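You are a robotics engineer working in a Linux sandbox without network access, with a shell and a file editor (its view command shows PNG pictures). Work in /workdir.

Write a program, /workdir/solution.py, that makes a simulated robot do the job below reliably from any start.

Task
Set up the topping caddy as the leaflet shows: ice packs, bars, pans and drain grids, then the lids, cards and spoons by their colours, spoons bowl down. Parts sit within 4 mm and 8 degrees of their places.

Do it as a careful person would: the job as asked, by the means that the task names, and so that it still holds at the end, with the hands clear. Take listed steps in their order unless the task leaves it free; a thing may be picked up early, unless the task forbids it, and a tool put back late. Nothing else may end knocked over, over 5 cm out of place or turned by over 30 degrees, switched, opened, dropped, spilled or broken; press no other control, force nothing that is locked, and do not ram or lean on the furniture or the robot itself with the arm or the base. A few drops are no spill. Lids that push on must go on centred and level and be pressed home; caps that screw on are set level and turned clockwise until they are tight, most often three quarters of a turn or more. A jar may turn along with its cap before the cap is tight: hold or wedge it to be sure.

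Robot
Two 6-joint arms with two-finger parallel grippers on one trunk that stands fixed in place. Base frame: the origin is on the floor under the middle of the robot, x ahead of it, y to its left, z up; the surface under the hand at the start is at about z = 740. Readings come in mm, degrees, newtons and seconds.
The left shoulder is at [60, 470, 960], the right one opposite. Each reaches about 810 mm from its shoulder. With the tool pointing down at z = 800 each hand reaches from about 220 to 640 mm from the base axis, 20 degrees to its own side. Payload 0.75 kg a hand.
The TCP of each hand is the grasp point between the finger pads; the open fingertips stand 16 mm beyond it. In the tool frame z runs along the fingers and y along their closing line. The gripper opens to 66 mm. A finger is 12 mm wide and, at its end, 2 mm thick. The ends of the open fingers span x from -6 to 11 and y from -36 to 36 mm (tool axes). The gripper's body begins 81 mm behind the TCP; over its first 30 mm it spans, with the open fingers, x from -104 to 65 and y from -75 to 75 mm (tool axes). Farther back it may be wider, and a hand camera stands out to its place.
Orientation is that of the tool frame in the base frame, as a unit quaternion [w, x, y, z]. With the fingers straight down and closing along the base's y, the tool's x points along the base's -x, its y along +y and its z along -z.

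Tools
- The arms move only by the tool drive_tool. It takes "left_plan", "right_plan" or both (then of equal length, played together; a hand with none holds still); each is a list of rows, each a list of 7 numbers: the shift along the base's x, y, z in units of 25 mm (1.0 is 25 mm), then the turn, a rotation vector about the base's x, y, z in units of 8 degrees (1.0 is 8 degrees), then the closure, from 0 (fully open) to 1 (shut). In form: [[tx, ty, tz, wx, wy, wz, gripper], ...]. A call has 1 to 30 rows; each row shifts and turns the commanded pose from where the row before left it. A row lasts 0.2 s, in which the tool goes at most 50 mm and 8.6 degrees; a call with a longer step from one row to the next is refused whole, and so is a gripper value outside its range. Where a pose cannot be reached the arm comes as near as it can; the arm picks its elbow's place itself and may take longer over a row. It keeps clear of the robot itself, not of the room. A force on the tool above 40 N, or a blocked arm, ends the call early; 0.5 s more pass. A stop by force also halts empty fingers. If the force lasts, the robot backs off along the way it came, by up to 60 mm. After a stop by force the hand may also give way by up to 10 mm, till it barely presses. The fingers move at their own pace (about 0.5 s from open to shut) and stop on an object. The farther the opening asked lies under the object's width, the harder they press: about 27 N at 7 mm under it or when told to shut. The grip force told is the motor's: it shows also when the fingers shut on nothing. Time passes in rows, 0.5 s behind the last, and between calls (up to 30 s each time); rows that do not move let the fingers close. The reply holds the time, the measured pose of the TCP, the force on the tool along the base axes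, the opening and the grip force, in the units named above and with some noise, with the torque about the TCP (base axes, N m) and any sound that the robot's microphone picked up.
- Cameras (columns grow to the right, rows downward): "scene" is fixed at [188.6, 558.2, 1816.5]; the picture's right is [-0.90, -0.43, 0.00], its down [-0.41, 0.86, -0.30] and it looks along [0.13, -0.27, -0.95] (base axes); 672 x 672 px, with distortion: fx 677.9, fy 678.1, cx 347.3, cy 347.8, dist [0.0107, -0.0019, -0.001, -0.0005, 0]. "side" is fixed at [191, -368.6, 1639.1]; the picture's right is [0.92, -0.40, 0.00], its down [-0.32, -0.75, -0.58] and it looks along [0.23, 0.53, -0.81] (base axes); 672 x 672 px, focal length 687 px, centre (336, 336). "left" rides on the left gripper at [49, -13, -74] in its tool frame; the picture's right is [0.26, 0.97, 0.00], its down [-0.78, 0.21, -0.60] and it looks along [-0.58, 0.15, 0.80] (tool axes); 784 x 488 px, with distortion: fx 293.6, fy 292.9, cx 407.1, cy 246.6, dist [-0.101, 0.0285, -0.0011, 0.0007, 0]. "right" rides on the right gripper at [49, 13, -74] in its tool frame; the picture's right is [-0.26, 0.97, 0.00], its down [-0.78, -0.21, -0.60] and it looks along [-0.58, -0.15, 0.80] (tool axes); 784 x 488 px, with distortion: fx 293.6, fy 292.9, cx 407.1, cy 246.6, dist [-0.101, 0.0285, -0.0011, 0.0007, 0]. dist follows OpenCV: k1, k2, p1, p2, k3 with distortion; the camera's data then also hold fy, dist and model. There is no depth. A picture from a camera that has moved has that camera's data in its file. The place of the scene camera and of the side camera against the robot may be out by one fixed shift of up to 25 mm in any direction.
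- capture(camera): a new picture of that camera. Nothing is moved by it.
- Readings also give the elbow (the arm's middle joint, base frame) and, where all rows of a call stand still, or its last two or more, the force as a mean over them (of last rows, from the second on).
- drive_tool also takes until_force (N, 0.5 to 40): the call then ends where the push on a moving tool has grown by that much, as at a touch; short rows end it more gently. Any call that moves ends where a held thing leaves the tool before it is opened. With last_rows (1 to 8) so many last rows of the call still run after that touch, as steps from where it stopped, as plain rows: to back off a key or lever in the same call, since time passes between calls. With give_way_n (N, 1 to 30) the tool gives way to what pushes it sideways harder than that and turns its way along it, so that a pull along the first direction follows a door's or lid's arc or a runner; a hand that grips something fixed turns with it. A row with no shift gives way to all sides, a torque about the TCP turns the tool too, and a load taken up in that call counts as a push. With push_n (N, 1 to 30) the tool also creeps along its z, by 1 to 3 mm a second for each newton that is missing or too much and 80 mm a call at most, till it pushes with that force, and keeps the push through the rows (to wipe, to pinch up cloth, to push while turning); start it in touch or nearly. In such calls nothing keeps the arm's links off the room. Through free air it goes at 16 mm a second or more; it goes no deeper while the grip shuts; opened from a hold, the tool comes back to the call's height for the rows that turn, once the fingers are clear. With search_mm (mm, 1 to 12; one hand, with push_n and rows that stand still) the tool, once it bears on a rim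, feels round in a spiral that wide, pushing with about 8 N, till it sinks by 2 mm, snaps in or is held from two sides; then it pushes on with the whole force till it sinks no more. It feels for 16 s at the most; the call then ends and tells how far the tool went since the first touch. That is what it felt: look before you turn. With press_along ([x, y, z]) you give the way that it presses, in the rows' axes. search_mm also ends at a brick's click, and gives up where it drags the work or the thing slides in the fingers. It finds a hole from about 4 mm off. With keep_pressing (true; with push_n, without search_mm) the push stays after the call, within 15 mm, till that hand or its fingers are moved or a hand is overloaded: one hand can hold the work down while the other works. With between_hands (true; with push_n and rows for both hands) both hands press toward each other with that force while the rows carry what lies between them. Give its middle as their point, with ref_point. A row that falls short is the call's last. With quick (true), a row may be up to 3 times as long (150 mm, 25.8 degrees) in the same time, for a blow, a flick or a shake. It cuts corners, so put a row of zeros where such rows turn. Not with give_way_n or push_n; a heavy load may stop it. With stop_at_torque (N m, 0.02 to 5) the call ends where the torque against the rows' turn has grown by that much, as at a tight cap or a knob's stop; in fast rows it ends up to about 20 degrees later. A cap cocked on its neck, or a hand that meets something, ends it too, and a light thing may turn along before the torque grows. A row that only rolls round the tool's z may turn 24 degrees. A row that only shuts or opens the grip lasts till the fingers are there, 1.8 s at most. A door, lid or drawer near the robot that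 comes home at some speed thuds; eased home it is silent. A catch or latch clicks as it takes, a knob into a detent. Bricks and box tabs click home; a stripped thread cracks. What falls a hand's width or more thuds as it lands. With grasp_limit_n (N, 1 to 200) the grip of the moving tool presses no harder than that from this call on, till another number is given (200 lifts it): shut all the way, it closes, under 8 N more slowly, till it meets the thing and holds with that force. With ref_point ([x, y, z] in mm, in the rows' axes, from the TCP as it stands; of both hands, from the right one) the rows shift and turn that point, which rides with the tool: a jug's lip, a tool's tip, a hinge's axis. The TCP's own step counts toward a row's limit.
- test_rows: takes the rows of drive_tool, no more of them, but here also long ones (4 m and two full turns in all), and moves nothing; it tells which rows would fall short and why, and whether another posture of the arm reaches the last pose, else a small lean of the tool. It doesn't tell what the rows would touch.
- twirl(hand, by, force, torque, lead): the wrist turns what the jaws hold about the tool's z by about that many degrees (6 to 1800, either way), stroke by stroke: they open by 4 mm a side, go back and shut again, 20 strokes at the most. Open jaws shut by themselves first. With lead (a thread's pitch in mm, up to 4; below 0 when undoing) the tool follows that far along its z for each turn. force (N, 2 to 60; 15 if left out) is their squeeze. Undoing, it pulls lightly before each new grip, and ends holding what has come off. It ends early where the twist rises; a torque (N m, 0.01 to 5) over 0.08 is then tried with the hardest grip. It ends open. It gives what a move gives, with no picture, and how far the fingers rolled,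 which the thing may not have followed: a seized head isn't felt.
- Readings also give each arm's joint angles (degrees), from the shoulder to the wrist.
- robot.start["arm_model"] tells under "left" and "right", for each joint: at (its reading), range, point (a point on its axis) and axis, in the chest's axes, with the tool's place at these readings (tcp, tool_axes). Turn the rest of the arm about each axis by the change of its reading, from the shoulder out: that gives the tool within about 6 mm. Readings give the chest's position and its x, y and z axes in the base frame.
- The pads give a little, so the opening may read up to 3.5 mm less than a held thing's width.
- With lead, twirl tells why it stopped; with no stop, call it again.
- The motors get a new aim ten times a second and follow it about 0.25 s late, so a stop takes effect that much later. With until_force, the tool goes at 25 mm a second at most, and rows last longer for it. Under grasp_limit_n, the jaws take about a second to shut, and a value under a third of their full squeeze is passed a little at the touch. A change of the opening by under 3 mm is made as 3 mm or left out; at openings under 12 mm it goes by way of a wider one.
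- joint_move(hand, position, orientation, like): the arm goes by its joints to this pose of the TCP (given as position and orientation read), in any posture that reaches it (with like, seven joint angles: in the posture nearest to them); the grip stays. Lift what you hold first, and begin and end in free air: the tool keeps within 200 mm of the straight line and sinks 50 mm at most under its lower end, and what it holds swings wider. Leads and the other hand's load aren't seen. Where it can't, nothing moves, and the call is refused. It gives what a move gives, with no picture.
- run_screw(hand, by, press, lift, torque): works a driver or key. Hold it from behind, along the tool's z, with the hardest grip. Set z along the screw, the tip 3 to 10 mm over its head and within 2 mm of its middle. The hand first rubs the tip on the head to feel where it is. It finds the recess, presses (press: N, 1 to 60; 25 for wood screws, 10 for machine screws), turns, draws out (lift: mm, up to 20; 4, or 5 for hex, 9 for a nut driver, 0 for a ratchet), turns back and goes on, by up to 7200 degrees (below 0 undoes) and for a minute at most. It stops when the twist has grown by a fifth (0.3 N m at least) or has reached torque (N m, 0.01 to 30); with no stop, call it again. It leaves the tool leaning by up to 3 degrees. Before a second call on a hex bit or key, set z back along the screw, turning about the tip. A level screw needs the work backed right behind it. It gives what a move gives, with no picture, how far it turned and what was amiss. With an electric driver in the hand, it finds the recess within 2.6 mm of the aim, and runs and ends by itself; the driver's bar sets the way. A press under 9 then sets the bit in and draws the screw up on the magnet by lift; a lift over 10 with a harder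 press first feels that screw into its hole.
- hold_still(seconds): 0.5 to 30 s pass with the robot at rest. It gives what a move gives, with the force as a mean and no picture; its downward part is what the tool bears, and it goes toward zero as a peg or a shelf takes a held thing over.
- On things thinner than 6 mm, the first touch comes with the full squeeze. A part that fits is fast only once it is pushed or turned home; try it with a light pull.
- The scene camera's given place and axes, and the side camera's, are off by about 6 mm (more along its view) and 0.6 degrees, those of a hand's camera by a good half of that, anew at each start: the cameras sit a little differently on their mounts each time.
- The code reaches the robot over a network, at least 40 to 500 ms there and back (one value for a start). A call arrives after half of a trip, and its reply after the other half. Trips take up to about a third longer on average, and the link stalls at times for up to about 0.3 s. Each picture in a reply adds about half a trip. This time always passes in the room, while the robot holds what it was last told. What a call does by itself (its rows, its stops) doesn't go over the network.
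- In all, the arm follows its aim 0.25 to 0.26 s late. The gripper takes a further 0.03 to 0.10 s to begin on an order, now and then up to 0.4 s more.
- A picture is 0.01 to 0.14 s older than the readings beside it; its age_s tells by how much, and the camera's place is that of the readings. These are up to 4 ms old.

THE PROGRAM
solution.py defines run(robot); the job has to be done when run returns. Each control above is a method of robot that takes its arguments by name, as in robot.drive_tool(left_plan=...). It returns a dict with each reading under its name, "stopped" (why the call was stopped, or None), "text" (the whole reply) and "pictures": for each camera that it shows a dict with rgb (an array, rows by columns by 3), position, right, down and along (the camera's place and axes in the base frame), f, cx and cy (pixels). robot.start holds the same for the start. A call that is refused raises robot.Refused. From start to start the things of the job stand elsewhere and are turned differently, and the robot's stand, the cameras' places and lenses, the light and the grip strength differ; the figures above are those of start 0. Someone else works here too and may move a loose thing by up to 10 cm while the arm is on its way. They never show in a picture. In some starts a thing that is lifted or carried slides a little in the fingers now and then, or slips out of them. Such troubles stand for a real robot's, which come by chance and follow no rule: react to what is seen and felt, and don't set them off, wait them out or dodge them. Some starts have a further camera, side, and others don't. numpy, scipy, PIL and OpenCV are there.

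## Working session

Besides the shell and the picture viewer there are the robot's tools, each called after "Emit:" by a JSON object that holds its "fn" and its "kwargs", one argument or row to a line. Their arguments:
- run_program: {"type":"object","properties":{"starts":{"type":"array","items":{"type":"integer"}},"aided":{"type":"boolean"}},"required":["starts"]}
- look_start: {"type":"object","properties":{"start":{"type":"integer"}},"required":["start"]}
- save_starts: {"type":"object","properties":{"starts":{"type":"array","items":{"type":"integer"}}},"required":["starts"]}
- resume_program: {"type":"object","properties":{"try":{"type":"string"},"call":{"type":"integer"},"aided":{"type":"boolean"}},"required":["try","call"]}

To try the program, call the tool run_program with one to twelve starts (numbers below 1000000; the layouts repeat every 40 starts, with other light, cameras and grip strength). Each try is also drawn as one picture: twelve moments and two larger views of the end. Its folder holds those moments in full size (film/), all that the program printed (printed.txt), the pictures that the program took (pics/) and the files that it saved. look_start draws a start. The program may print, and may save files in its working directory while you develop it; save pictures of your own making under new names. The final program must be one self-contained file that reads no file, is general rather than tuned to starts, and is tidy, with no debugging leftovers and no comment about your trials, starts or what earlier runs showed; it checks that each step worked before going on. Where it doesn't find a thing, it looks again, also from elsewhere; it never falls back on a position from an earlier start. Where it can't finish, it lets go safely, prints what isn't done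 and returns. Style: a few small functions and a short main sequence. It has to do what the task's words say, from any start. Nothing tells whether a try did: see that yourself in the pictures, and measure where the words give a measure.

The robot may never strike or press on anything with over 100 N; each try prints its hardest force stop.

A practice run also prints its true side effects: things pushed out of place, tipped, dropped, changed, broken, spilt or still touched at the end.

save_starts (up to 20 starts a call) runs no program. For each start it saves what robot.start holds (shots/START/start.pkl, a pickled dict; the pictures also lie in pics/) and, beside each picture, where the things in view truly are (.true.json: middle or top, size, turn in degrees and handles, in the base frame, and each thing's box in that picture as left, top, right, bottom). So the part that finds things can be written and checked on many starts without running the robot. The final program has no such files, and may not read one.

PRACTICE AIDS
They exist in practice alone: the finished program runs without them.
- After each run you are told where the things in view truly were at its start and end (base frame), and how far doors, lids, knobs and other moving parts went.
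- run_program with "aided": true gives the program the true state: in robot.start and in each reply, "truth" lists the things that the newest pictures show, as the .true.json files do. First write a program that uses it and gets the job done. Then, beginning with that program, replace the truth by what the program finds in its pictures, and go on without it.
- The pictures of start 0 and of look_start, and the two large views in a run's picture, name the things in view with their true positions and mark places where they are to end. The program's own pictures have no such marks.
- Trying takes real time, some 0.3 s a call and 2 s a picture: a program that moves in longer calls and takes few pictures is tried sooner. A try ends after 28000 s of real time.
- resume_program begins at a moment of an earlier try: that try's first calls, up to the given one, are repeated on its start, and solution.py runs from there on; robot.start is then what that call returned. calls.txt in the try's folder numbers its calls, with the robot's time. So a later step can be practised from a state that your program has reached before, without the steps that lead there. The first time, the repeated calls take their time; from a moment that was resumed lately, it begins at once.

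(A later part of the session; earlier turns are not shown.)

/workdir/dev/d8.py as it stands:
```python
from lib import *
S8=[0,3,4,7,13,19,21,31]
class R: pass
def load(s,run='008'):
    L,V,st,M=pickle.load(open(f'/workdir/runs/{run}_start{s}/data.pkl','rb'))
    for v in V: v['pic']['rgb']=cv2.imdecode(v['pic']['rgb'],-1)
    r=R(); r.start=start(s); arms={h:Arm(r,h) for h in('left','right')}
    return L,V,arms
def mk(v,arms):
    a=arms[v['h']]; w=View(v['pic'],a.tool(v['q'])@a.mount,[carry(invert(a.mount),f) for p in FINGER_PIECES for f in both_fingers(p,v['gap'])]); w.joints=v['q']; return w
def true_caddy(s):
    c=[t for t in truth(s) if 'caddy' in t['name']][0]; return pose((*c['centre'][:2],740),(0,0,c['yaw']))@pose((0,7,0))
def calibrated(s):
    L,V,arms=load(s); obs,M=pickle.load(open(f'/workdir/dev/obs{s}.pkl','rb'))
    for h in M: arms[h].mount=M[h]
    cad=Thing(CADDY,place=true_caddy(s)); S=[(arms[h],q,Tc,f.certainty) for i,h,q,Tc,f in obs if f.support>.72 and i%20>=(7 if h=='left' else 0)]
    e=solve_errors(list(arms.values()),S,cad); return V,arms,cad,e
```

```bash
cd /workdir; cat src/h_hands.py src/i_job.py; cat dev/x_log.py dev/x_guard.py dev/x_lim.py dev/build.py
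```

```text
# ---------------------------------------------------------------- handling things

ASIDE = np.array([(0, 0), (0, 0), (0, 1.8), (0, -1.8), (1.3, 0), (-1.3, 0), (0, 3.2), (0, -3.2)])


def fit_load(arm, views, others):
    """How the load sits in the fingers: about as before, unless the views clearly say otherwise."""
    def fit_about(guess, spread):
        return fit(load, [view.seen_from(arm.mount) for view in views], guess, spread, others, PAD)

    load, others = arm.load, [replace(other, place=invert(arm.tool()) @ other.place) for other in others]
    near = fit_about(load.taken, (1.2, 0.4, 0.7, 0.8, 2.5, 0.8))
    fits = [fit_about(load.place, (4, 0.6, 4, 1.5, 12, 1.5))]
    if max(near.support, fits[0].support) < (0.8 if load.colour else SEEN):
        fits += [fit_about(PAD @ turned(y=turn) @ invert(PAD) @ load.place, (8, 1.5, 6, 3, 8, 3)) for turn in range(-60, 61, 15)]
    far = max(fits, key=lambda found: found.evidence)
    has_slid = far.support > SEEN and far.evidence > near.evidence + (0.04 if load.colour else 0.08) * near.count
    return far if has_slid else near, has_slid


def sight_load(arm, view, step=None, others=()):
    """Corrects how the load sits in the fingers; tells whether it is seen there.

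    In doubt the hand takes a step, if it may, and so sees the load against another background.
    """
    found, has_slid = fit_load(arm, [view], others)
    if step is not None and (found.support < SURE or has_slid and not arm.load.colour):
        arm.slide(pose(step) @ arm.tool())
        found, has_slid = fit_load(arm, [view, arm.look()], others)
    if found.support > 0.5:
        arm.load.place = found.place
    if has_slid:
        arm.load.taken = found.place
    return found.support > 0.5


def stand_off(table, tool):
    """A pose behind a grasp where the open hand is clear and can look."""
    relief, points = table.relief(), hand_points(FULL_GAP)
    for distance in (55, 75, 95, 120):
        if clearance(relief, backed(tool, distance), points) > 10:
            break
    return backed(tool, distance)


def close_on(arm, thing, place, offer):
    """Brings the fingers round a thing, and shuts them."""
    tool, pads = place @ offer.tool, PAD[:3, 3]
    arm.settle(backed(tool, 12), pads, tool[:3, 2], first=offer.grasp.opening)
    arm.go_on(backed(tool, 12), 12 * tool[:3, 2], pads)
    if arm.miss(tool, pads) @ tool[:3, 2] > 1.2:
        arm.go_on(tool, np.zeros(3), pads, 0.8)
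    if np.linalg.norm(arm.miss(tool, pads)) > 3.5:
        arm.slide(backed(tool, 40))
        raise Trouble(f"the fingers met something at the {thing}")
    taken = invert(offer.grasp.held @ from_twist(offset(tool, arm.tool()) * (1, 0, 1, 0, 1, 0)))
    arm.grip(0)
    arm.load = Load(thing.shape, thing.colour, taken, thing=thing, taken=taken, width=offer.grasp.width)


def release(table, arm, width):
    """Opens the fingers and backs away."""
    tool = arm.tool()
    arm.grip(min(width + 11, FULL_GAP))
    arm.creep(backed(tool, 20), 8)
    arm.slide(stand_off(table, tool), then=FULL_GAP)


def let_go(table, arm):
    load, arm.load = arm.load, None
    load.thing.place = arm.tool() @ load.place
    release(table, arm, load.width)


def pick(table, thing, offer):
    """Looks at a thing from two sides and lifts it, unless it lies otherwise than was planned for."""
    arm, before = offer.arm, thing.place
    behind = arm.nearest_joints(stand_off(table, thing.place @ offer.tool))
    aside = best_viewpoint(table, arm, [thing], [arm.tool(behind) @ arm.mount])
    views = [look_from(table, arm, joints) for joints in (aside, behind)]
    measure(table, arm, [thing], views)
    found = fit(thing, views[1:], thing.place, (0.6, 0.6, 0.3, 0.3, 0.3, 0.5), table.placed(thing), middle_of(thing))
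    if found.support < 0.4:
        raise Trouble(f"the {thing} is not seen from close by")
    if abs(offset(before, found.place)).max() > 5:
        return
    if np.linalg.norm(offset(arm.tool(behind), arm.tool())) > 12:
        travel(table, arm, behind)
    close_on(arm, thing, found.place, offer)
    thing.place, tool = None, arm.tool()
    arm.creep(raised(tool, 30), 12)
    if not sight_load(arm, arm.look(), 30 * UP):
        arm.creep(tool)
        let_go(table, arm)
        raise Trouble(f"the {thing} did not come along")


def tool_over(arm, goal, height):
    """The tool's pose with its load some way up from a goal."""
    return pose(goal.way * height) @ goal.place @ invert(arm.load.place)


def height_over(arm, goal):
    """By how much the load's highest corner is still short of a goal."""
    points = corners(arm.load.shape.bounds)
    return ((carry(arm.tool() @ arm.load.place, points) - carry(goal.place, points)) @ goal.way).max()


def hover(table, arm, goal):
    """Carries the load to above its goal and looks at it."""
    before = arm.load.place
    view = look_from(table, arm, arm.nearest_joints(tool_over(arm, goal, goal.depth + HOVER)))
    sight_load(arm, view, 30 * UP)
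    if abs(offset(before, arm.load.place)).max() > 8:
        raise Trouble(f"the {arm.load} has slid in the fingers")
    return view


def lower(table, arm, goal, wiggle=0.0):
    """Lowers the load to its goal, wiggling it past the rim; tells whether it got there."""
    foot, home = carry(arm.load.place, arm.load.shape.bounds.mean(0)), tool_over(arm, goal, 0)
    heights = [goal.depth + 2, goal.depth - 3.5, *np.arange(goal.depth - 9, 4, -12), -1.5]
    arm.settle(pose(goal.way * heights[0]) @ home, foot, -goal.way)
    for before, height in itertools.pairwise(heights):
        arm.go_on(pose(goal.way * before) @ home, goal.way * (height - before), foot, wiggle=wiggle * (before > goal.depth))
        if arm.miss(home, foot) @ -goal.way > max(height, 0) + 4.5:
            return False
    if arm.load.colour:    # a grey load does not stand out enough in there
        sight_load(arm, arm.look(), others=table.placed())
    return height_over(arm, goal) < max(goal.depth / 3, 3.5)


def put_down(table, offer):
    hover(table, offer.arm, offer.goal)
    lower(table, offer.arm, offer.goal)
    let_go(table, offer.arm)


def seat(table, slot, offer):
    """Puts the load into its slot; where it has caught before, a little to one side."""
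    arm, before = offer.arm, table.caddy.place
    if not sight_caddy(table, arm, hover(table, arm, offer.goal)):
        seek_caddy(table, arm)
        if abs(offset(before, table.caddy.place)).max() > 5:
            raise Trouble("the caddy has been moved")
        table.move_caddy(before)
        hover(table, arm, offer.goal)
    goal = min(slot.goals(table), key=lambda goal: np.linalg.norm(offset(goal.place, offer.goal.place)))
    aside = table.caddy.place[:3, :2] @ ASIDE[arm.load.catches % len(ASIDE)]
    wiggle = 2.5 if slot.shape in (BAR, LID, CARD) or slot.thing.setbacks else 0
    if not lower(table, arm, replace(goal, place=pose(aside) @ goal.place), wiggle):
        arm.load.catches += 1
        arm.creep(raised(arm.tool(), goal.depth + 20), 10)
        raise Trouble(f"the {slot.thing} did not go in")
    let_go(table, arm)
    slot.thing.place = goal.place
    inspect(table, arm, [slot.pan.thing, slot.thing] if slot.shape is GRID else [slot.thing])


def hand_over(table, offer):
    """Passes the load to the other hand in the air."""
    giver, taking, load = offer.arm, offer.taker, offer.arm.load
    taker, tool = taking.arm, offer.goal.place @ invert(load.place)
    apart = 70 * unit(giver.shoulder - taker.shoulder)
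    waiting = pose(-apart) @ backed(offer.goal.place @ taking.tool, 70)
    travel(table, taker, taker.nearest_joints(waiting), first=FULL_GAP)
    travel(table, giver, giver.nearest_joints(pose(apart) @ tool))
    giver.slide(tool)
    sight_load(giver, giver.look())
    place = giver.tool() @ load.place
    taker.slide(backed(place @ taking.tool, 45))
    found = fit(load, [taker.look()], place, (2, 2, 2, 1.5, 1.5, 1.5), frame=place @ taking.tool @ PAD)
    close_on(taker, load.thing, found.place if found.support > 0.4 else place, taking)
    giver.load = None
    giver.grip(min(load.width + 18, FULL_GAP))
    giver.slide(backed(tool, 70))
    if not sight_load(taker, taker.look(), apart / -3):
        raise Trouble(f"the {taker.lose()} was lost between the hands")


def set_down(table, arm):
    """Leaves the load on a free spot, however it is turned."""
    places, tool = resting_places(table, arm.load.thing), arm.tool()
    points = carry(tool @ arm.load.place, corners(arm.load.shape.bounds))
    tools = np.array([pose(place[:3, 3] - (*points.mean(0)[:2], points[:, 2].min())) @ tool for place in places])
    costs = tool_costs(table.relief(), arm, tools, FULL_GAP, 20) + np.linalg.norm((tools - tool)[:, :3, 3], axis=1) / 100
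    if np.isinf(costs.min()):
        raise Trouble(f"there is nowhere to leave the {arm.load}")
    put_down(table, Offer(0, arm, goal=Goal(tools[costs.argmin()] @ arm.load.place)))


def nudge(table, arms, thing):
    """Draws a thing that the fingers cannot get round into the open, with their tips on it."""
    relief, middle = table.relief(12, thing), middle_of(thing)[:3, 3]
    points, front = carry(thing.place, outline_points(corners(thing.shape.bounds), 10)), table.extent()[0, 0]
    step = min((25 * rotation((0, 0, yaw))[0] for yaw in range(0, 360, 30)),
               key=lambda step: (heights_at(relief, points + step) + np.maximum(front - (points + step)[:, 0], 0)).mean())
    arm, above = nearest_arm(arms, middle), middle + np.arange(60, -30, -1)[:, None] * UP
    spot = above[np.argmax(hidden(carry(invert(thing.place), above), carry(invert(thing.place), above[0]), thing.shape.blocks, 0))]
    tools = pose(spot) @ turned(z=arm.bearing(spot)) @ ATTITUDES @ pose((-PAD[0, 3], 0, -TIP))
    costs = tool_costs(table.relief(0, thing), arm, tools, 0, 20) + 8 * (1 + tools[:, 2, 2])
    if np.isinf(costs.min()):
        raise Trouble(f"no hand gets at the {thing}")
    tool = tools[costs.argmin()]
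    clear_way(table, arms, arm)
    travel(table, arm, arm.nearest_joints(raised(tool, 30)), then=1)
    arm.settle(raised(tool, 6), PAD[:3, 3], -UP)
    arm.go_on(raised(tool, 6), -9 * UP, PAD[:3, 3])
    arm.go_on(raised(tool, -3), step, PAD[:3, 3], 0)
    arm.slide(raised(arm.tool(), 50), then=FULL_GAP)
    thing.place = pose(step) @ thing.place
    measure(table, arm, [thing], [arm.look()])


def draw_caddy_near(table, arms, slot):
    """Slides the caddy a little way toward the arm that has to reach a slot on its far side."""
    caddy, far = table.caddy, slot.place(table)[:3, 3]
    arm, relief = nearest_arm(arms, far), table.relief(4, caddy, *table.contents())
    rim = carry(caddy.place, ring(122, 101, 0)[:, :3] + CADDY.bounds.mean(0))
    steps = [length * rotation((0, 0, yaw))[0] for length in (0, 25, 42) for yaw in range(0, 360, 10)]
    step = min((step for step in steps if heights_at(relief, rim + step).max() < TABLE + 1 or not step.any()),
               key=lambda step: np.linalg.norm(far + step - arm.shoulder))
    offer = cheapest(ways_to_take(table, [arm], caddy))
    if np.isinf(offer.cost) or not step.any():
        raise Trouble("the caddy cannot be drawn nearer")
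    clear_way(table, arms, arm)
    if not sight_caddy(table, arm, look_from(table, arm, arm.nearest_joints(stand_off(table, caddy.place @ offer.tool)))):
        return seek_caddy(table, arm)
    close_on(arm, caddy, caddy.place, offer)
    arm.load, table.drawn = None, True
    arm.go_on(arm.tool(), step, PAD[:3, 3])
    table.move_caddy(pose(step) @ caddy.place)
    release(table, arm, offer.grasp.width)
    seek_caddy(table, arm)


# ---------------------------------------------------------------- the job

def is_filled(table, slot, slack=0.0):
    """Whether a slot's thing sits in it. A pan must sit truer, as its lid will follow it."""
    if slot.thing is None or slot.thing.place is None:
        return False
    error, points = slot.error(table), corners(slot.shape.bounds)
    aside = np.linalg.norm((middle_of(slot.thing)[:3, 3] - carry(slot.place(table), points.mean(0)))[:2])
    high = carry(slot.thing.place, points)[:, 2].max() - carry(slot.place(table), points)[:, 2].max()
    return aside < min((1.9 if slot.shape is PAN else 3.1) + slack, 3.9) and abs(high) < 4 and np.linalg.norm(error[3:]) < 7.5


def choose_thing(table, slot, slots):
    """The like part, not yet used, that lies nearest to the caddy."""
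    used = [other.thing for other in slots]
    spare = [thing for thing in table.of_kind(slot.shape, slot.colour) if thing not in used]
    return min(spare, key=lambda thing: np.inf if thing.place is None else
               np.linalg.norm(thing.place[:3, 3] - table.caddy.place[:3, 3]))


def make_way(table, arms, slot, holder):
    """Does something about a thing that no plan brings to its slot."""
    print(f"there is no way to bring the {slot.thing} to its place as things stand")
    if holder:
        set_down(table, holder)
    elif not table.drawn and ways_to_take(table, arms, slot.thing):
        draw_caddy_near(table, arms, slot)
    else:
        nudge(table, arms, slot.thing)


def advance(table, arms, slot):
    """Takes the next step toward filling a slot."""
    thing, holder = slot.thing, next((arm for arm in arms if arm.load), None)
    if holder:
        offer = plan(table, arms, slot, [Offer(0, holder, Grasp(invert(holder.load.place), holder.load.width))])
    elif thing.place is not None:
        offer = plan(table, arms, slot, ways_to_take(table, arms, thing))
    else:
        return seek(table, arms, thing)
    if np.isinf(offer.cost):
        return make_way(table, arms, slot, holder)
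    clear_way(table, arms, offer.arm)
    if not holder:
        pick(table, thing, offer)
    elif offer.step == "seat":
        seat(table, slot, offer)
    elif offer.step == "hand over":
        hand_over(table, offer)
    else:
        put_down(table, offer)


def fill(table, arms, slot):
    for attempt in range(20):
        try:
            advance(table, arms, slot)
        except Trouble as trouble:
            print(trouble)
            slot.thing.setbacks += 1
        if is_filled(table, slot, 0.1 * attempt):
            return
    raise Trouble(f"the {slot.thing} is not in its place")


def run(robot):
    table, arms, steps = Table(), [Arm(robot, "left"), Arm(robot, "right")], all_slots()
    slots = [slot for step in steps for slot in step]
    try:
        for arm in arms:
            park(table, arm)
            find_mount(arm)
        survey(table, arms)
        for slot in slots:
            slot.thing = choose_thing(table, slot, slots)
            fill(table, arms, slot)
    except Trouble as trouble:
        print(trouble)
    for arm in arms:
        park(table, arm)
import pickle as _pk, time as _t, builtins as _b
np.set_printoptions(suppress=True,linewidth=200,precision=1)
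_LOG=open('log.txt','w',buffering=1); _FITS=[]; _TRUTH={}; _S=dict(pic=0,t0=_t.time(),depth=0,time=0,table=None,arms=None,calls=0)
def _say(*a): _b.print('%4.0f %4.0f c%d'%(_t.time()-_S['t0'],_S['time'],_S['calls']),'  '*_S['depth'],*a,file=_LOG)
def print(*a,**k):
    if 'GIVE UP' in a[:1] or 'CRASH' in a[:1] or k: _b.print(*a,**k)
    if not k: _say('PRINT',*a)
def _wrap(name,show=lambda *a,**k:'',after=None):
    f=globals()[name]
    def g(*a,**k):
        _say(name,show(*a,**k)); _S['depth']+=1
        try: r=f(*a,**k)
        finally: _S['depth']-=1
        if after: _say(' ->',after(r,*a,**k))
        return r
    globals()[name]=g
_look=Arm.look
def _lk(s):
    class P:
        def capture(_,**k):
            r=robot.capture(**k); _S['truth']=r.get('truth'); return r
    robot=s.robot; s.robot=P()
    try: v=_look(s)
    finally: s.robot=robot
    _TRUTH[_S['calls']+1]=_S['truth']; v.data['call']=_S['calls']+1
    _S['pic']+=1; _S['calls']+=1; v.data['n']=_S['pic']; v.data['side']=s.side; v.data['gap']=s.gap; v.data['mount']=s.mount; v.data['joints']=s.joints; v.data['base']=v.place
    return v
Arm.look=_lk
_fit=fit
def fit(thing,views,guess,spread,others=(),frame=None):
    r=_fit(thing,views,guess,spread,others,frame); fr=guess if frame is None else frame
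    _FITS.append(dict(shape=thing.shape.name,colour=thing.colour,views=[({k:x for k,x in v.data.items() if k!='rgb'},v.place) for v in views],guess=guess,spread=spread,frame=frame,
        others=[(o.shape.name,o.colour,o.place) for o in others],place=r.place,support=r.support,count=r.count,who=_sys._getframe(1).f_code.co_name))
    if _FITS[-1]['who']=='<genexpr>': _FITS[-1]['who']=_sys._getframe(2).f_code.co_name
    if _FITS[-1]['who'] not in('find','best_fit'): _say('fit#%d'%(len(_FITS)-1),thing,'pic',[v.data.get('call') for v in views],'sup %.2f n %d'%(r.support,r.count),to_twist(invert(fr)@r.place@invert(guess)@fr))
    return r
_read=Arm.read
def _rd(s,reply):
    _read(s,reply); _S['time']=reply['time_s']; _S['reply']=reply; _S['calls']+='arm_model' not in reply
    t=reply.get('text','')
    if any(w in t for w in('sound','heard','short','reach','thud','click','left the')): _say('TEXT',' '.join(l for l in t.splitlines() if any(w in l for w in('sound','heard','short','reach','thud','click','left the')))[:300])
Arm.read=_rd
_drive=Arm.drive; _MOVES=[]
def _dr(s,aims,openings,**k):
    q0=s.joints.copy()
    try: _drive(s,aims,openings,**k)
    finally: _MOVES.append(dict(side=s.side,q0=q0,c=s.inverse(np.array(aims[:len(openings)])),q=s.joints.copy(),call=_S['calls'],held=s.load and s.load.shape.name,raw=_S['reply'][s.side+'_joint angles']))
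Arm.drive=_dr
_play=Arm.play
def _fo(s,rows,**k):
    a=s.tool(); goal=s.tool(rows[-1]); who=_sys._getframe(1).f_code.co_name
    try: _play(s,rows,**k)
    finally:
        b=s.tool(); _say(s.side[0].upper(),who,goal[:3,3],'d %.0f'%np.linalg.norm(goal[:3,3]-a[:3,3]),'miss',b[:3,3]-goal[:3,3],to_twist(b@invert(goal))[3:],'q',s.joints.round().astype(int),'gap %.1f'%s.gap,'F',np.round(_S['reply'][s.side+'_contact_force']).astype(int))
Arm.play=_fo
_go=Arm.go_on
def _g2(s,tool,step,point,*a,**k):
    try: _go(s,tool,step,point,*a,**k)
    finally: _say(s.side[0].upper(),'go_on %.0f'%np.linalg.norm(step),'miss',-s.miss(pose(step*np.ones(3))@tool,point),step_between(tool,s.tool())[3:],'q',s.joints.round(1),'F',np.round(_S['reply'][s.side+'_contact_force']).astype(int))
Arm.go_on=_g2
_KEY={'ice pack':'ice','bar':'pan bar','pan':'topping pan','drain grid':'grid','lid':'lid','card':'card','spoon':'spoon','caddy':'caddy'}
def _true(slot,table):
    """true offset of the nearest like thing from the slot, in the caddy's axes"""
    tr=_S.get('truth') or []; c=[t for t in tr if 'caddy' in t['name']]
    if c: _S['cad']=c[0]
    c=_S.get('cad'); ts=[t for t in tr if _KEY[slot.shape.name] in t['name']]
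    if not c or not ts: return None
    yaw=min((c['yaw']+k for k in(0,180,-180,360,-360)),key=lambda y:abs(y-yaw_of(table.caddy.place)))
    C=pose((*c['centre'][:2],740),(0,0,yaw))@pose((0,7,0)); want=carry(pose((slot.lane,0,0))@slot.seat,slot.shape.bounds.mean(0))
    t=min(ts,key=lambda t:np.linalg.norm(carry(invert(C),t['centre'])-want)); e=carry(invert(C),t['centre'])-want
    return (e,'yaw',(t['yaw']-yaw+90)%180-90,'tilt',t['tilt']) if np.linalg.norm(e)<90 else None
_grip=Arm.grip
def _gr(s,o):
    a=s.tool(); _grip(s,o); _say(s.side[0].upper(),'grip',o,'gap',s.gap,'force',_S['reply'][s.side+'_finger_force'],'moved',offset(a,s.tool()))
Arm.grip=_gr
def _keep(table,arms,*a): _S['table'],_S['arms']=table,arms; return ''
_wrap('spot_caddy',after=lambda r,*a,**k:'%.2f'%r.support)
_wrap('survey',_keep,after=lambda r,t,a:str([(x.error,to_twist(x.flange)) for x in a])+'\n'+'\n'.join('      %s %s'%(x,None if x.place is None else to_twist(x.place)) for x in t.things))
_wrap('plan',after=lambda r,*a:('PLAN',r.step,r.arm and r.arm.side,round(r.cost,1),r.goal and to_twist(r.goal.place),'hold',r.grasp and to_twist(r.grasp.held)))
for _n in('pick','seat','put_down','hand_over','seek','let_go','close_on','inspect','seek_caddy','nudge','draw_caddy_near','set_down'): _wrap(_n)
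_wrap('lower',after=lambda r,table,arm,goal,*a:('LOWER',str(arm.load),r,round(height_over(arm,goal),1),'true',_true(_S['slot'],_S['table'])))
_fill=fill
def fill(table,arms,slot):
    _S['slot']=slot; _say('FILL',str(slot.thing),slot.lane)
    try: _fill(table,arms,slot); _say('DONE',str(slot.thing),slot.error(table),'true',_true(slot,table))
    except Trouble as t:
        if not globals().get('LOOSE',1): raise
        print('GIVE UP',t)
        for a in arms:
            if a.load: a.grip(FULL_GAP); a.lose()
_inspect=inspect
def inspect(table,*a):
    _inspect(table,*a); _say('SEEN',str(_S['slot'].thing),_S['slot'].error(table),'true',_true(_S['slot'],table))
import sys as _sys
_run=run
def run(robot):
    try: _run(robot)
    except Exception:
        import traceback; _say(traceback.format_exc()); print('CRASH',traceback.format_exc().splitlines()[-1])
    finally:
        _pk.dump((_FITS,_TRUTH),open('fits.pkl','wb')); _pk.dump(_MOVES,open('moves.pkl','wb'))

import signal as _signal, faulthandler as _fh, time as _time, sys as _sys
cv2.setNumThreads(1)
class _Guard:
    """watchdog: ends the try if it computes too long between calls or runs too long"""
    def __init__(s,robot,total):
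        s._r=robot; s._end=_time.time()+total; s.Refused=robot.Refused; s.start=robot.start; s.n=0; s.busy=0.0
        def boom(*a): raise KeyboardInterrupt('watchdog')
        try: _signal.signal(_signal.SIGALRM,boom); s._sig=True
        except ValueError: s._sig=False
        s._arm()
    def _arm(s):
        if s._sig: _signal.alarm(240)
        _fh.dump_traceback_later(300,exit=True,file=_sys.__stderr__)
    def off(s):
        if s._sig: _signal.alarm(0)
        _fh.cancel_dump_traceback_later()
    def __getattr__(s,name):
        f=getattr(s._r,name)
        def call(**k):
            if _time.time()>s._end: raise KeyboardInterrupt('total time')
            s._arm(); s.n+=1; t=_time.time(); r=f(**k); s.busy+=_time.time()-t; s._arm(); return r
        return call
_inner=run
def run(robot):
    g=_Guard(robot,globals().get('LIMIT',2400)); t=_time.time()
    try: _inner(g)
    except KeyboardInterrupt:
        import traceback; traceback.print_exc(file=_sys.stdout)
    finally:
        g.off(); print('calls',g.n,'real %.0f s, in robot %.0f s, cpu %.0f s'%(_time.time()-t,g.busy,_time.process_time()),'alarm',g._sig)
LIMIT=2200
import glob,sys
s=''.join(open(f).read() for f in sorted(glob.glob('/workdir/src/[a-y]_*.py')))
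for f in sys.argv[1:]: s+='\n\n'+open('/workdir/dev/'+f).read()
open('/workdir/solution.py','w').write(s); print(len(s.splitlines()),'lines')
```

```bash
cd /workdir; cat dev/lib.py dev/ed.py dev/ov.py dev/pc.py dev/q4.py; cat dev/sm.sh dev/lg.sh; ls; ls runs 2>/dev/null | tail -30; df -h /workdir | tail -1; free -m
```

```text
import glob,time,sys,pickle
import numpy as np, cv2
from common import truth,start,save,gam,sheet,plot
import types; _m=sys.modules[__name__]
for _f in sorted(glob.glob('/workdir/src/[a-y]_*.py')): exec(compile(open(_f).read(),_f,'exec'))
np.set_printoptions(suppress=True,linewidth=200,precision=2)
def draw(view,items,others=(),sc=1,g=.7,mask=False,im=None):
    im=gam(view.data['rgb'][...,:3],g) if im is None else im
    if mask: im=im.copy(); im[view.clear==0]=im[view.clear==0]//2+np.uint8([0,60,0])
    if sc!=1: im=cv2.resize(im,None,fx=sc,fy=sc,interpolation=cv2.INTER_CUBIC)
    im=np.ascontiguousarray(im)
    for th,pl in items:
        P,px,n=visible_edges(th.shape,pl,view,[o for o in others if o is not th])
        if not len(P): continue
        w,k=view.edges_near(px,n,4,th.colour); ok=((abs(w)<1.3)&(k>0)).any(1)
        for q,o in zip(px,ok): cv2.circle(im,tuple(np.round((q+.5)*sc-.5).astype(int)),1,(255,0,255) if o else (0,255,255),-1)
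    return im
def toolT(r,h):
    from scipy.spatial.transform import Rotation as Rot
    q=r[h+'_orientation']; return pose(r[h+'_position'],Rot.from_quat([*q[1:],q[0]]).as_matrix())
def sub(f,a,b):
    f='/workdir/src/'+f if '/' not in f else f
    s=open(f).read(); assert s.count(a)==1,(f,a,s.count(a)); open(f,'w').write(s.replace(a,b))
def between(f,a,b,new):
    f='/workdir/src/'+f if '/' not in f else f
    s=open(f).read(); i=s.index(a); j=s.index(b,i+1) if b else len(s); open(f,'w').write(s[:i]+new+s[j:])
"""ov.py RUN fit#... : overlays of logged fits"""
from lib import *
import json
SH={s.name:s for s in(CADDY,TRAY,RAILS,ICE,BAR,PAN,GRID,LID,CARD,SPOON,HOLDER)}
def load_run(run):
    d=glob.glob(f'/workdir/runs/{run}*')[0]; F,TR=pickle.load(open(d+'/fits.pkl','rb')); return d,F,TR
def view_of(d,data,place):
    data=dict(data); data['rgb']=cv2.imread(sorted([f for f in glob.glob(d+'/pics/*.png') if '/000_' not in f],key=lambda f:int(f.split('/')[-1].split('_')[0]))[data['n']-1])[...,::-1]
    return View(data,place,[carry(invert(data['mount']),f) for p in FINGER_PIECES for f in both_fingers(p,data['gap'])])
def rec(d,f):
    return Thing(SH[f['shape']],f['colour']),[view_of(d,*v) for v in f['views']],[Thing(SH[n],c,p) for n,c,p in f['others']]
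if __name__=='__main__':
    d,F,TR=load_run(sys.argv[1]); ims=[]
    for a in sys.argv[2:]:
        grp=[F[int(i)] for i in a.split('+')]; im=None
        for f in grp:
            th,vs,ot=rec(d,f); im=draw(vs[0],[(th,f['place'])],ot,im=im)
            tr=TR.get(f['views'][0][0]['call']) or []
            print(a,th,'sup %.2f'%f['support'],to_twist(f['place']@pose(th.shape.bounds.mean(0))),[(t['centre'],t['yaw'],t['tilt']) for t in tr if f['shape'].split()[-1] in t['name']])
        cv2.putText(im,a,(4,18),0,.6,(255,255,0),2); ims.append(im)
    save('a',sheet(ims,min(2,len(ims))) if len(ims)<5 else sheet(ims,3,.7))
"""pc.py RUN call... : pictures taken at some calls"""
import sys,glob,cv2,numpy as np
d=glob.glob(f'/workdir/runs/{sys.argv[1]}')[0]; calls=[int(l.split()[0]) for l in open(d+'/calls.txt') if 'capture' in l]
fs=dict(zip(calls,sorted([f for f in glob.glob(d+'/pics/*.png') if '/000_' not in f],key=lambda f:int(f.split('/')[-1].split('_')[0]))))
ims=[]
for a in sys.argv[2:]:
    k=min(fs,key=lambda k:abs(k-int(a))); im=cv2.resize(cv2.imread(fs[k]),(784,488)); cv2.putText(im,str(k),(4,22),0,.8,(0,255,255),2); ims.append(im)
n=min(len(ims),2) if len(ims)<5 else 3; ims+=[ims[0]*0]*(-len(ims)%n); im=np.vstack([np.hstack(ims[i:i+n]) for i in range(0,len(ims),n)])
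f={1:1,2:.8,3:.6}[n]; cv2.imwrite('/workdir/v/a.png',cv2.resize(im,None,fx=f,fy=f,interpolation=cv2.INTER_AREA))
from ds import *
import lib
LOG=[]
_f=lib.fit
def f(thing,views,guess,spread,others=(),frame=None):
    r=_f(thing,views,guess,spread,others,frame)
    if sys._getframe(1).f_code.co_name=='find': LOG.append((thing.shape.name,r.support,r.place))
    return r
lib.fit=f
for s in map(int,sys.argv[1:]):
    T,arms,V,D,S=load(s); t0=time.time(); sig=[]; LOG.clear()
    for a,j,ic,cert in S:
        v=object.__new__(View); v.joints=j; v.place=pose(); sig.append(Sighting(a,v,T.caddy,TABLE,Fit(ic,1,1,cert)))
    for arm in arms: take_stock(T,arms,arm,V[arm.side],sig)
    m=np.array([np.sqrt((x.misfit()**2).mean()) for x in sig])
    print(s,compare(T,s),'%.0fs'%(time.time()-t0),'mis',np.percentile(m,[50,90]).round(1),flush=True)
    for k in ('bar','pan','drain grid'):
        ps=[x.place for x in T.things if x.shape.name==k and x.place is not None]
        print('   ',k,[round(u,2) for n,u,p in LOG if n==k and any(np.linalg.norm(p[:2,3]-q[:2,3])<4 for q in ps)],'rest',round(max([u for n,u,p in LOG if n==k and not any(np.linalg.norm(p[:2,3]-q[:2,3])<4 for q in ps)]+[0]),2),end='')
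    print()
#!/bin/bash
# sm.sh RUN_startS [n] : compact story of a try
grep -E "FILL|DONE|PRINT|TEXT|LOWER|SEEN|FEEL" /workdir/runs/$1/log.txt | sed -E 's/^ *[0-9]+ +[0-9]+ //; s/ +/ /g; s/array//g; s/np.float64//g; s/\(the readings.*//; s/approached as far as the arm can//' | awk '{k=$0; sub(/^c[0-9]+ /,"",k); if(k!=p) print; p=k}' | cut -c1-170 | head -${2:-200}
#!/bin/bash
# lg.sh RUN_startS from to : the log between two calls
awk -v a=$2 -v b=$3 '{c=substr($3,2)+0} $3 ~ /^c[0-9]+$/ && c>=a && c<=b' /workdir/runs/$1/log.txt | sed -E 's/^ *[0-9]+ +[0-9]+ //; s/ +/ /g; s/array//g; s/np.float64//g; s/\[ /[/g; s/ \]/]/g' | cut -c1-${4:-175}
dev
log.txt
pics
runs
shots
solution.py
src
start0
v
020_start6
021_start0
021_start1
021_start11
021_start2
021_start5
021_start6
022_start0
022_start1
022_start11
022_start5
022_start6
023_start0
023_start11
023_start12
023_start2
023_start5
023_start6
024_start1
024_start14
024_start19
024_start2
024_start20
024_start27
024_start28
024_start31
024_start4
024_start7
024_start8
024_start9
/dev/vda        252G  6.6G   75G   9% /
               total        used        free      shared  buff/cache   available
Mem:            3984         318        3725          13         129        3665
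Swap:              0           0           0
```

```bash
cd /workdir; cat dev/sim.py; cat dev/worlds.py | head -60
```

```text
"""sim.py START... : dry run of the flow with a kinematic stand-in robot and an oracle for the fits"""
import lib
from worlds import *
from scipy.spatial.transform import Rotation as Rot
import collections,traceback
cv2.setNumThreads(1)
V='-v' in sys.argv
class Fake:
    class Refused(Exception): pass
    def __init__(s,st): s.start=st; s.n=0; s.pics=0; s.rows=0; s.warn=collections.Counter()
    def bind(s,T,arms):
        s.T=T; s.arms={a.side:a for a in arms}; s.c={a.side:a.aim.copy() for a in arms}; s.q={a.side:a.joints.copy() for a in arms}; s.gap={a.side:66. for a in arms}
        for a in arms: a.robot=s
    def reply(s):
        r=dict(stopped=None,text='',time_s=s.n)
        for h,a in s.arms.items():
            p=a.forward(s.q[h]); x=Rot.from_matrix(p[:3,:3]).as_quat(); r[h+'_position']=p[:3,3]; r[h+'_orientation']=[x[3],*x[:3]]; r[h+'_finger_gap']=s.gap[h]; r[h+'_contact_force']=[0,0,0]; r[h+'_finger_force']=0; r[h+'_joint angles']=[0]*7
        return r
    def drive_tool(s,**k):
        s.n+=1
        for key,rows in k.items():
            if not key.endswith('_plan'): continue
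            h=key[:-5]; a=s.arms[h]; assert 1<=len(rows)<=30; rel=s.T.relief(); worst=99; s.rows+=len(rows)
            for r in rows:
                st=np.array(r[:6])*(25,25,25,8,8,8); assert np.linalg.norm(st[:3])<50 and np.linalg.norm(st[3:])<8.6 and 0<=r[6]<=1
                s.c[h]=stepped(s.c[h],st); c=a.inverse(s.c[h]); up,fo=np.sin(np.radians([c[1]+SHOULDER_BEND,c[1]+c[2]]))
                if np.linalg.norm(a.forward(c)[:3,3]-s.c[h][:3,3])>3 or (c<LOWEST-4).any() or (c>HIGHEST+4).any(): s.warn[f'limit {h} {s.slot} {np.flatnonzero((c<LOWEST-4)|(c>HIGHEST+4))}']+=1
                c-=np.array([0,-.85*up-.5*fo,-.6*fo,0,0,0]); f=np.array([.1,.45+.45*up,.35,.1,.1,.1]); s.q[h]=np.clip(s.q[h],c-f,c+f)
                s.gap[h]=max(66*(1-r[6]),a.load.width-2 if a.load else 0)
                worst=min(worst,clearance(rel,a.tool(s.q[h]),hand_points(s.gap[h])) if not(r[6]==1 and not a.load) else 99)
            who=[f.name for f in traceback.extract_stack() if f.name in('pick','seat','put_down','hand_over','let_go','close_on','inspect','lower','hover','park','nudge','draw_caddy_near','look_from')]
            if worst<-2: s.warn[f'touch {s.slot} {"/".join(who)} {round(worst/5)*5}']+=1
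        return s.reply()
    def capture(s,camera):
        s.pics+=1; a=s.arms[camera]; p=a.forward(s.q[camera])@a.nominal_mount
        return dict(pictures={camera:dict(s.start['pictures'][camera],position=p[:3,3],right=p[:3,0],down=p[:3,1],along=p[:3,2])})
def oracle(thing,views,guess,spread,others=(),frame=None): return Fit(guess,.9,100,np.eye(6))
lib.fit=oracle; SAID=collections.Counter(); lib.print=lambda *a:SAID.update([str(a[0])[:40]])
lib.spot_caddy=lambda T,v,r=0:Fit(T.caddy.place,.9,100)
for f in [a[2:] for a in sys.argv if a[:2]=='-x']: exec(compile(open(f).read(),f,'exec'),lib.__dict__)
fill,all_slots=lib.fill,lib.all_slots
for st in [int(a) for a in sys.argv[1:] if a[0]!='-']:
    T,arms=world(st,np.random.default_rng(st)); F=Fake(start(st)); F.bind(T,arms); getattr(lib,'_S',{}).update(table=T,arms=arms,cad=dict(centre=[0,0])); t0=time.time(); slots=[s for step in all_slots() for s in step]; out=[]; F.slot=''
    for a in arms: park(T,a)
    for sl in slots:
        sl.thing=choose_thing(T,sl,slots); F.slot=str(sl.thing); n=F.n
        try: fill(T,arms,sl); out.append(str(F.n-n))
        except Trouble as e:
            out.append('XX'); sl.thing.place=sl.place(T)
            for a in arms: a.load=None
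    print(st,' '.join(out),'calls',F.n,'%.0fs'%(time.time()-t0),str(dict(F.warn))[:330],str(dict(SAID))[:200],flush=True); SAID.clear()
from d8 import *
def world(s,rng=None):
    T=Table(); T.caddy.place=true_caddy(s); tr=truth(s); get=lambda n:[t for t in tr if n in t['name']]
    def P(t,z=None,turn=0): return pose((*t['centre'][:2],t['foot_top_z'][0] if z is None else z),(0,0,t['yaw']+turn))
    def add(sh,c,p): T.things.append(Thing(sh,c,p)); return p
    for t in get('ice'): add(ICE,'blue',P(t))
    for t in get('pan bar'): add(BAR,None,P(t,t['centre'][2]-6))
    pans=[add(PAN,None,P(t)) for t in get('topping pan')]
    y=add(LID,'yellow',P(get('yellow pan')[0])); g=add(LID,'green',P(get('green pan')[0])); add(LID,'red',y@invert(g)@y if abs(offset(y,g)[5])<2 else y@pose((-94,0,0)))
    a=add(CARD,'yellow',P(get('cheese')[0])); b=add(CARD,'green',P(get('chives')[0])); c=add(CARD,'red',pose((a[:3,3]+b[:3,3])/2,a[:3,:3]))
    for p in(a,b,c): add(HOLDER,None,p)
    add(TRAY,None,levelled(c,740)@pose((0,-139,0)))
    y=add(SPOON,'yellow',P(get('yellow top')[0],747.5)); add(SPOON,'green',P(get('green top')[0],747.5)); add(SPOON,'red',y@pose((38,0,0)))
    tray=levelled(y,740)@turned(z=180)@pose((-75,-87.5,0)); add(TRAY,None,tray); add(RAILS,None,tray)
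    for t in get('grid'): add(GRID,None,P(t,744 if t['tilt']<2 else 746))
    add(GRID,None,tray@pose((27,-85,4)))
    r=R(); r.start=start(s); arms=[Arm(r,h) for h in('left','right')]
    if rng is not None:
        for a in arms: a.error=rng.normal(size=6)*[1,.2,.2,3,1.3,2.5]
    return T,arms
```

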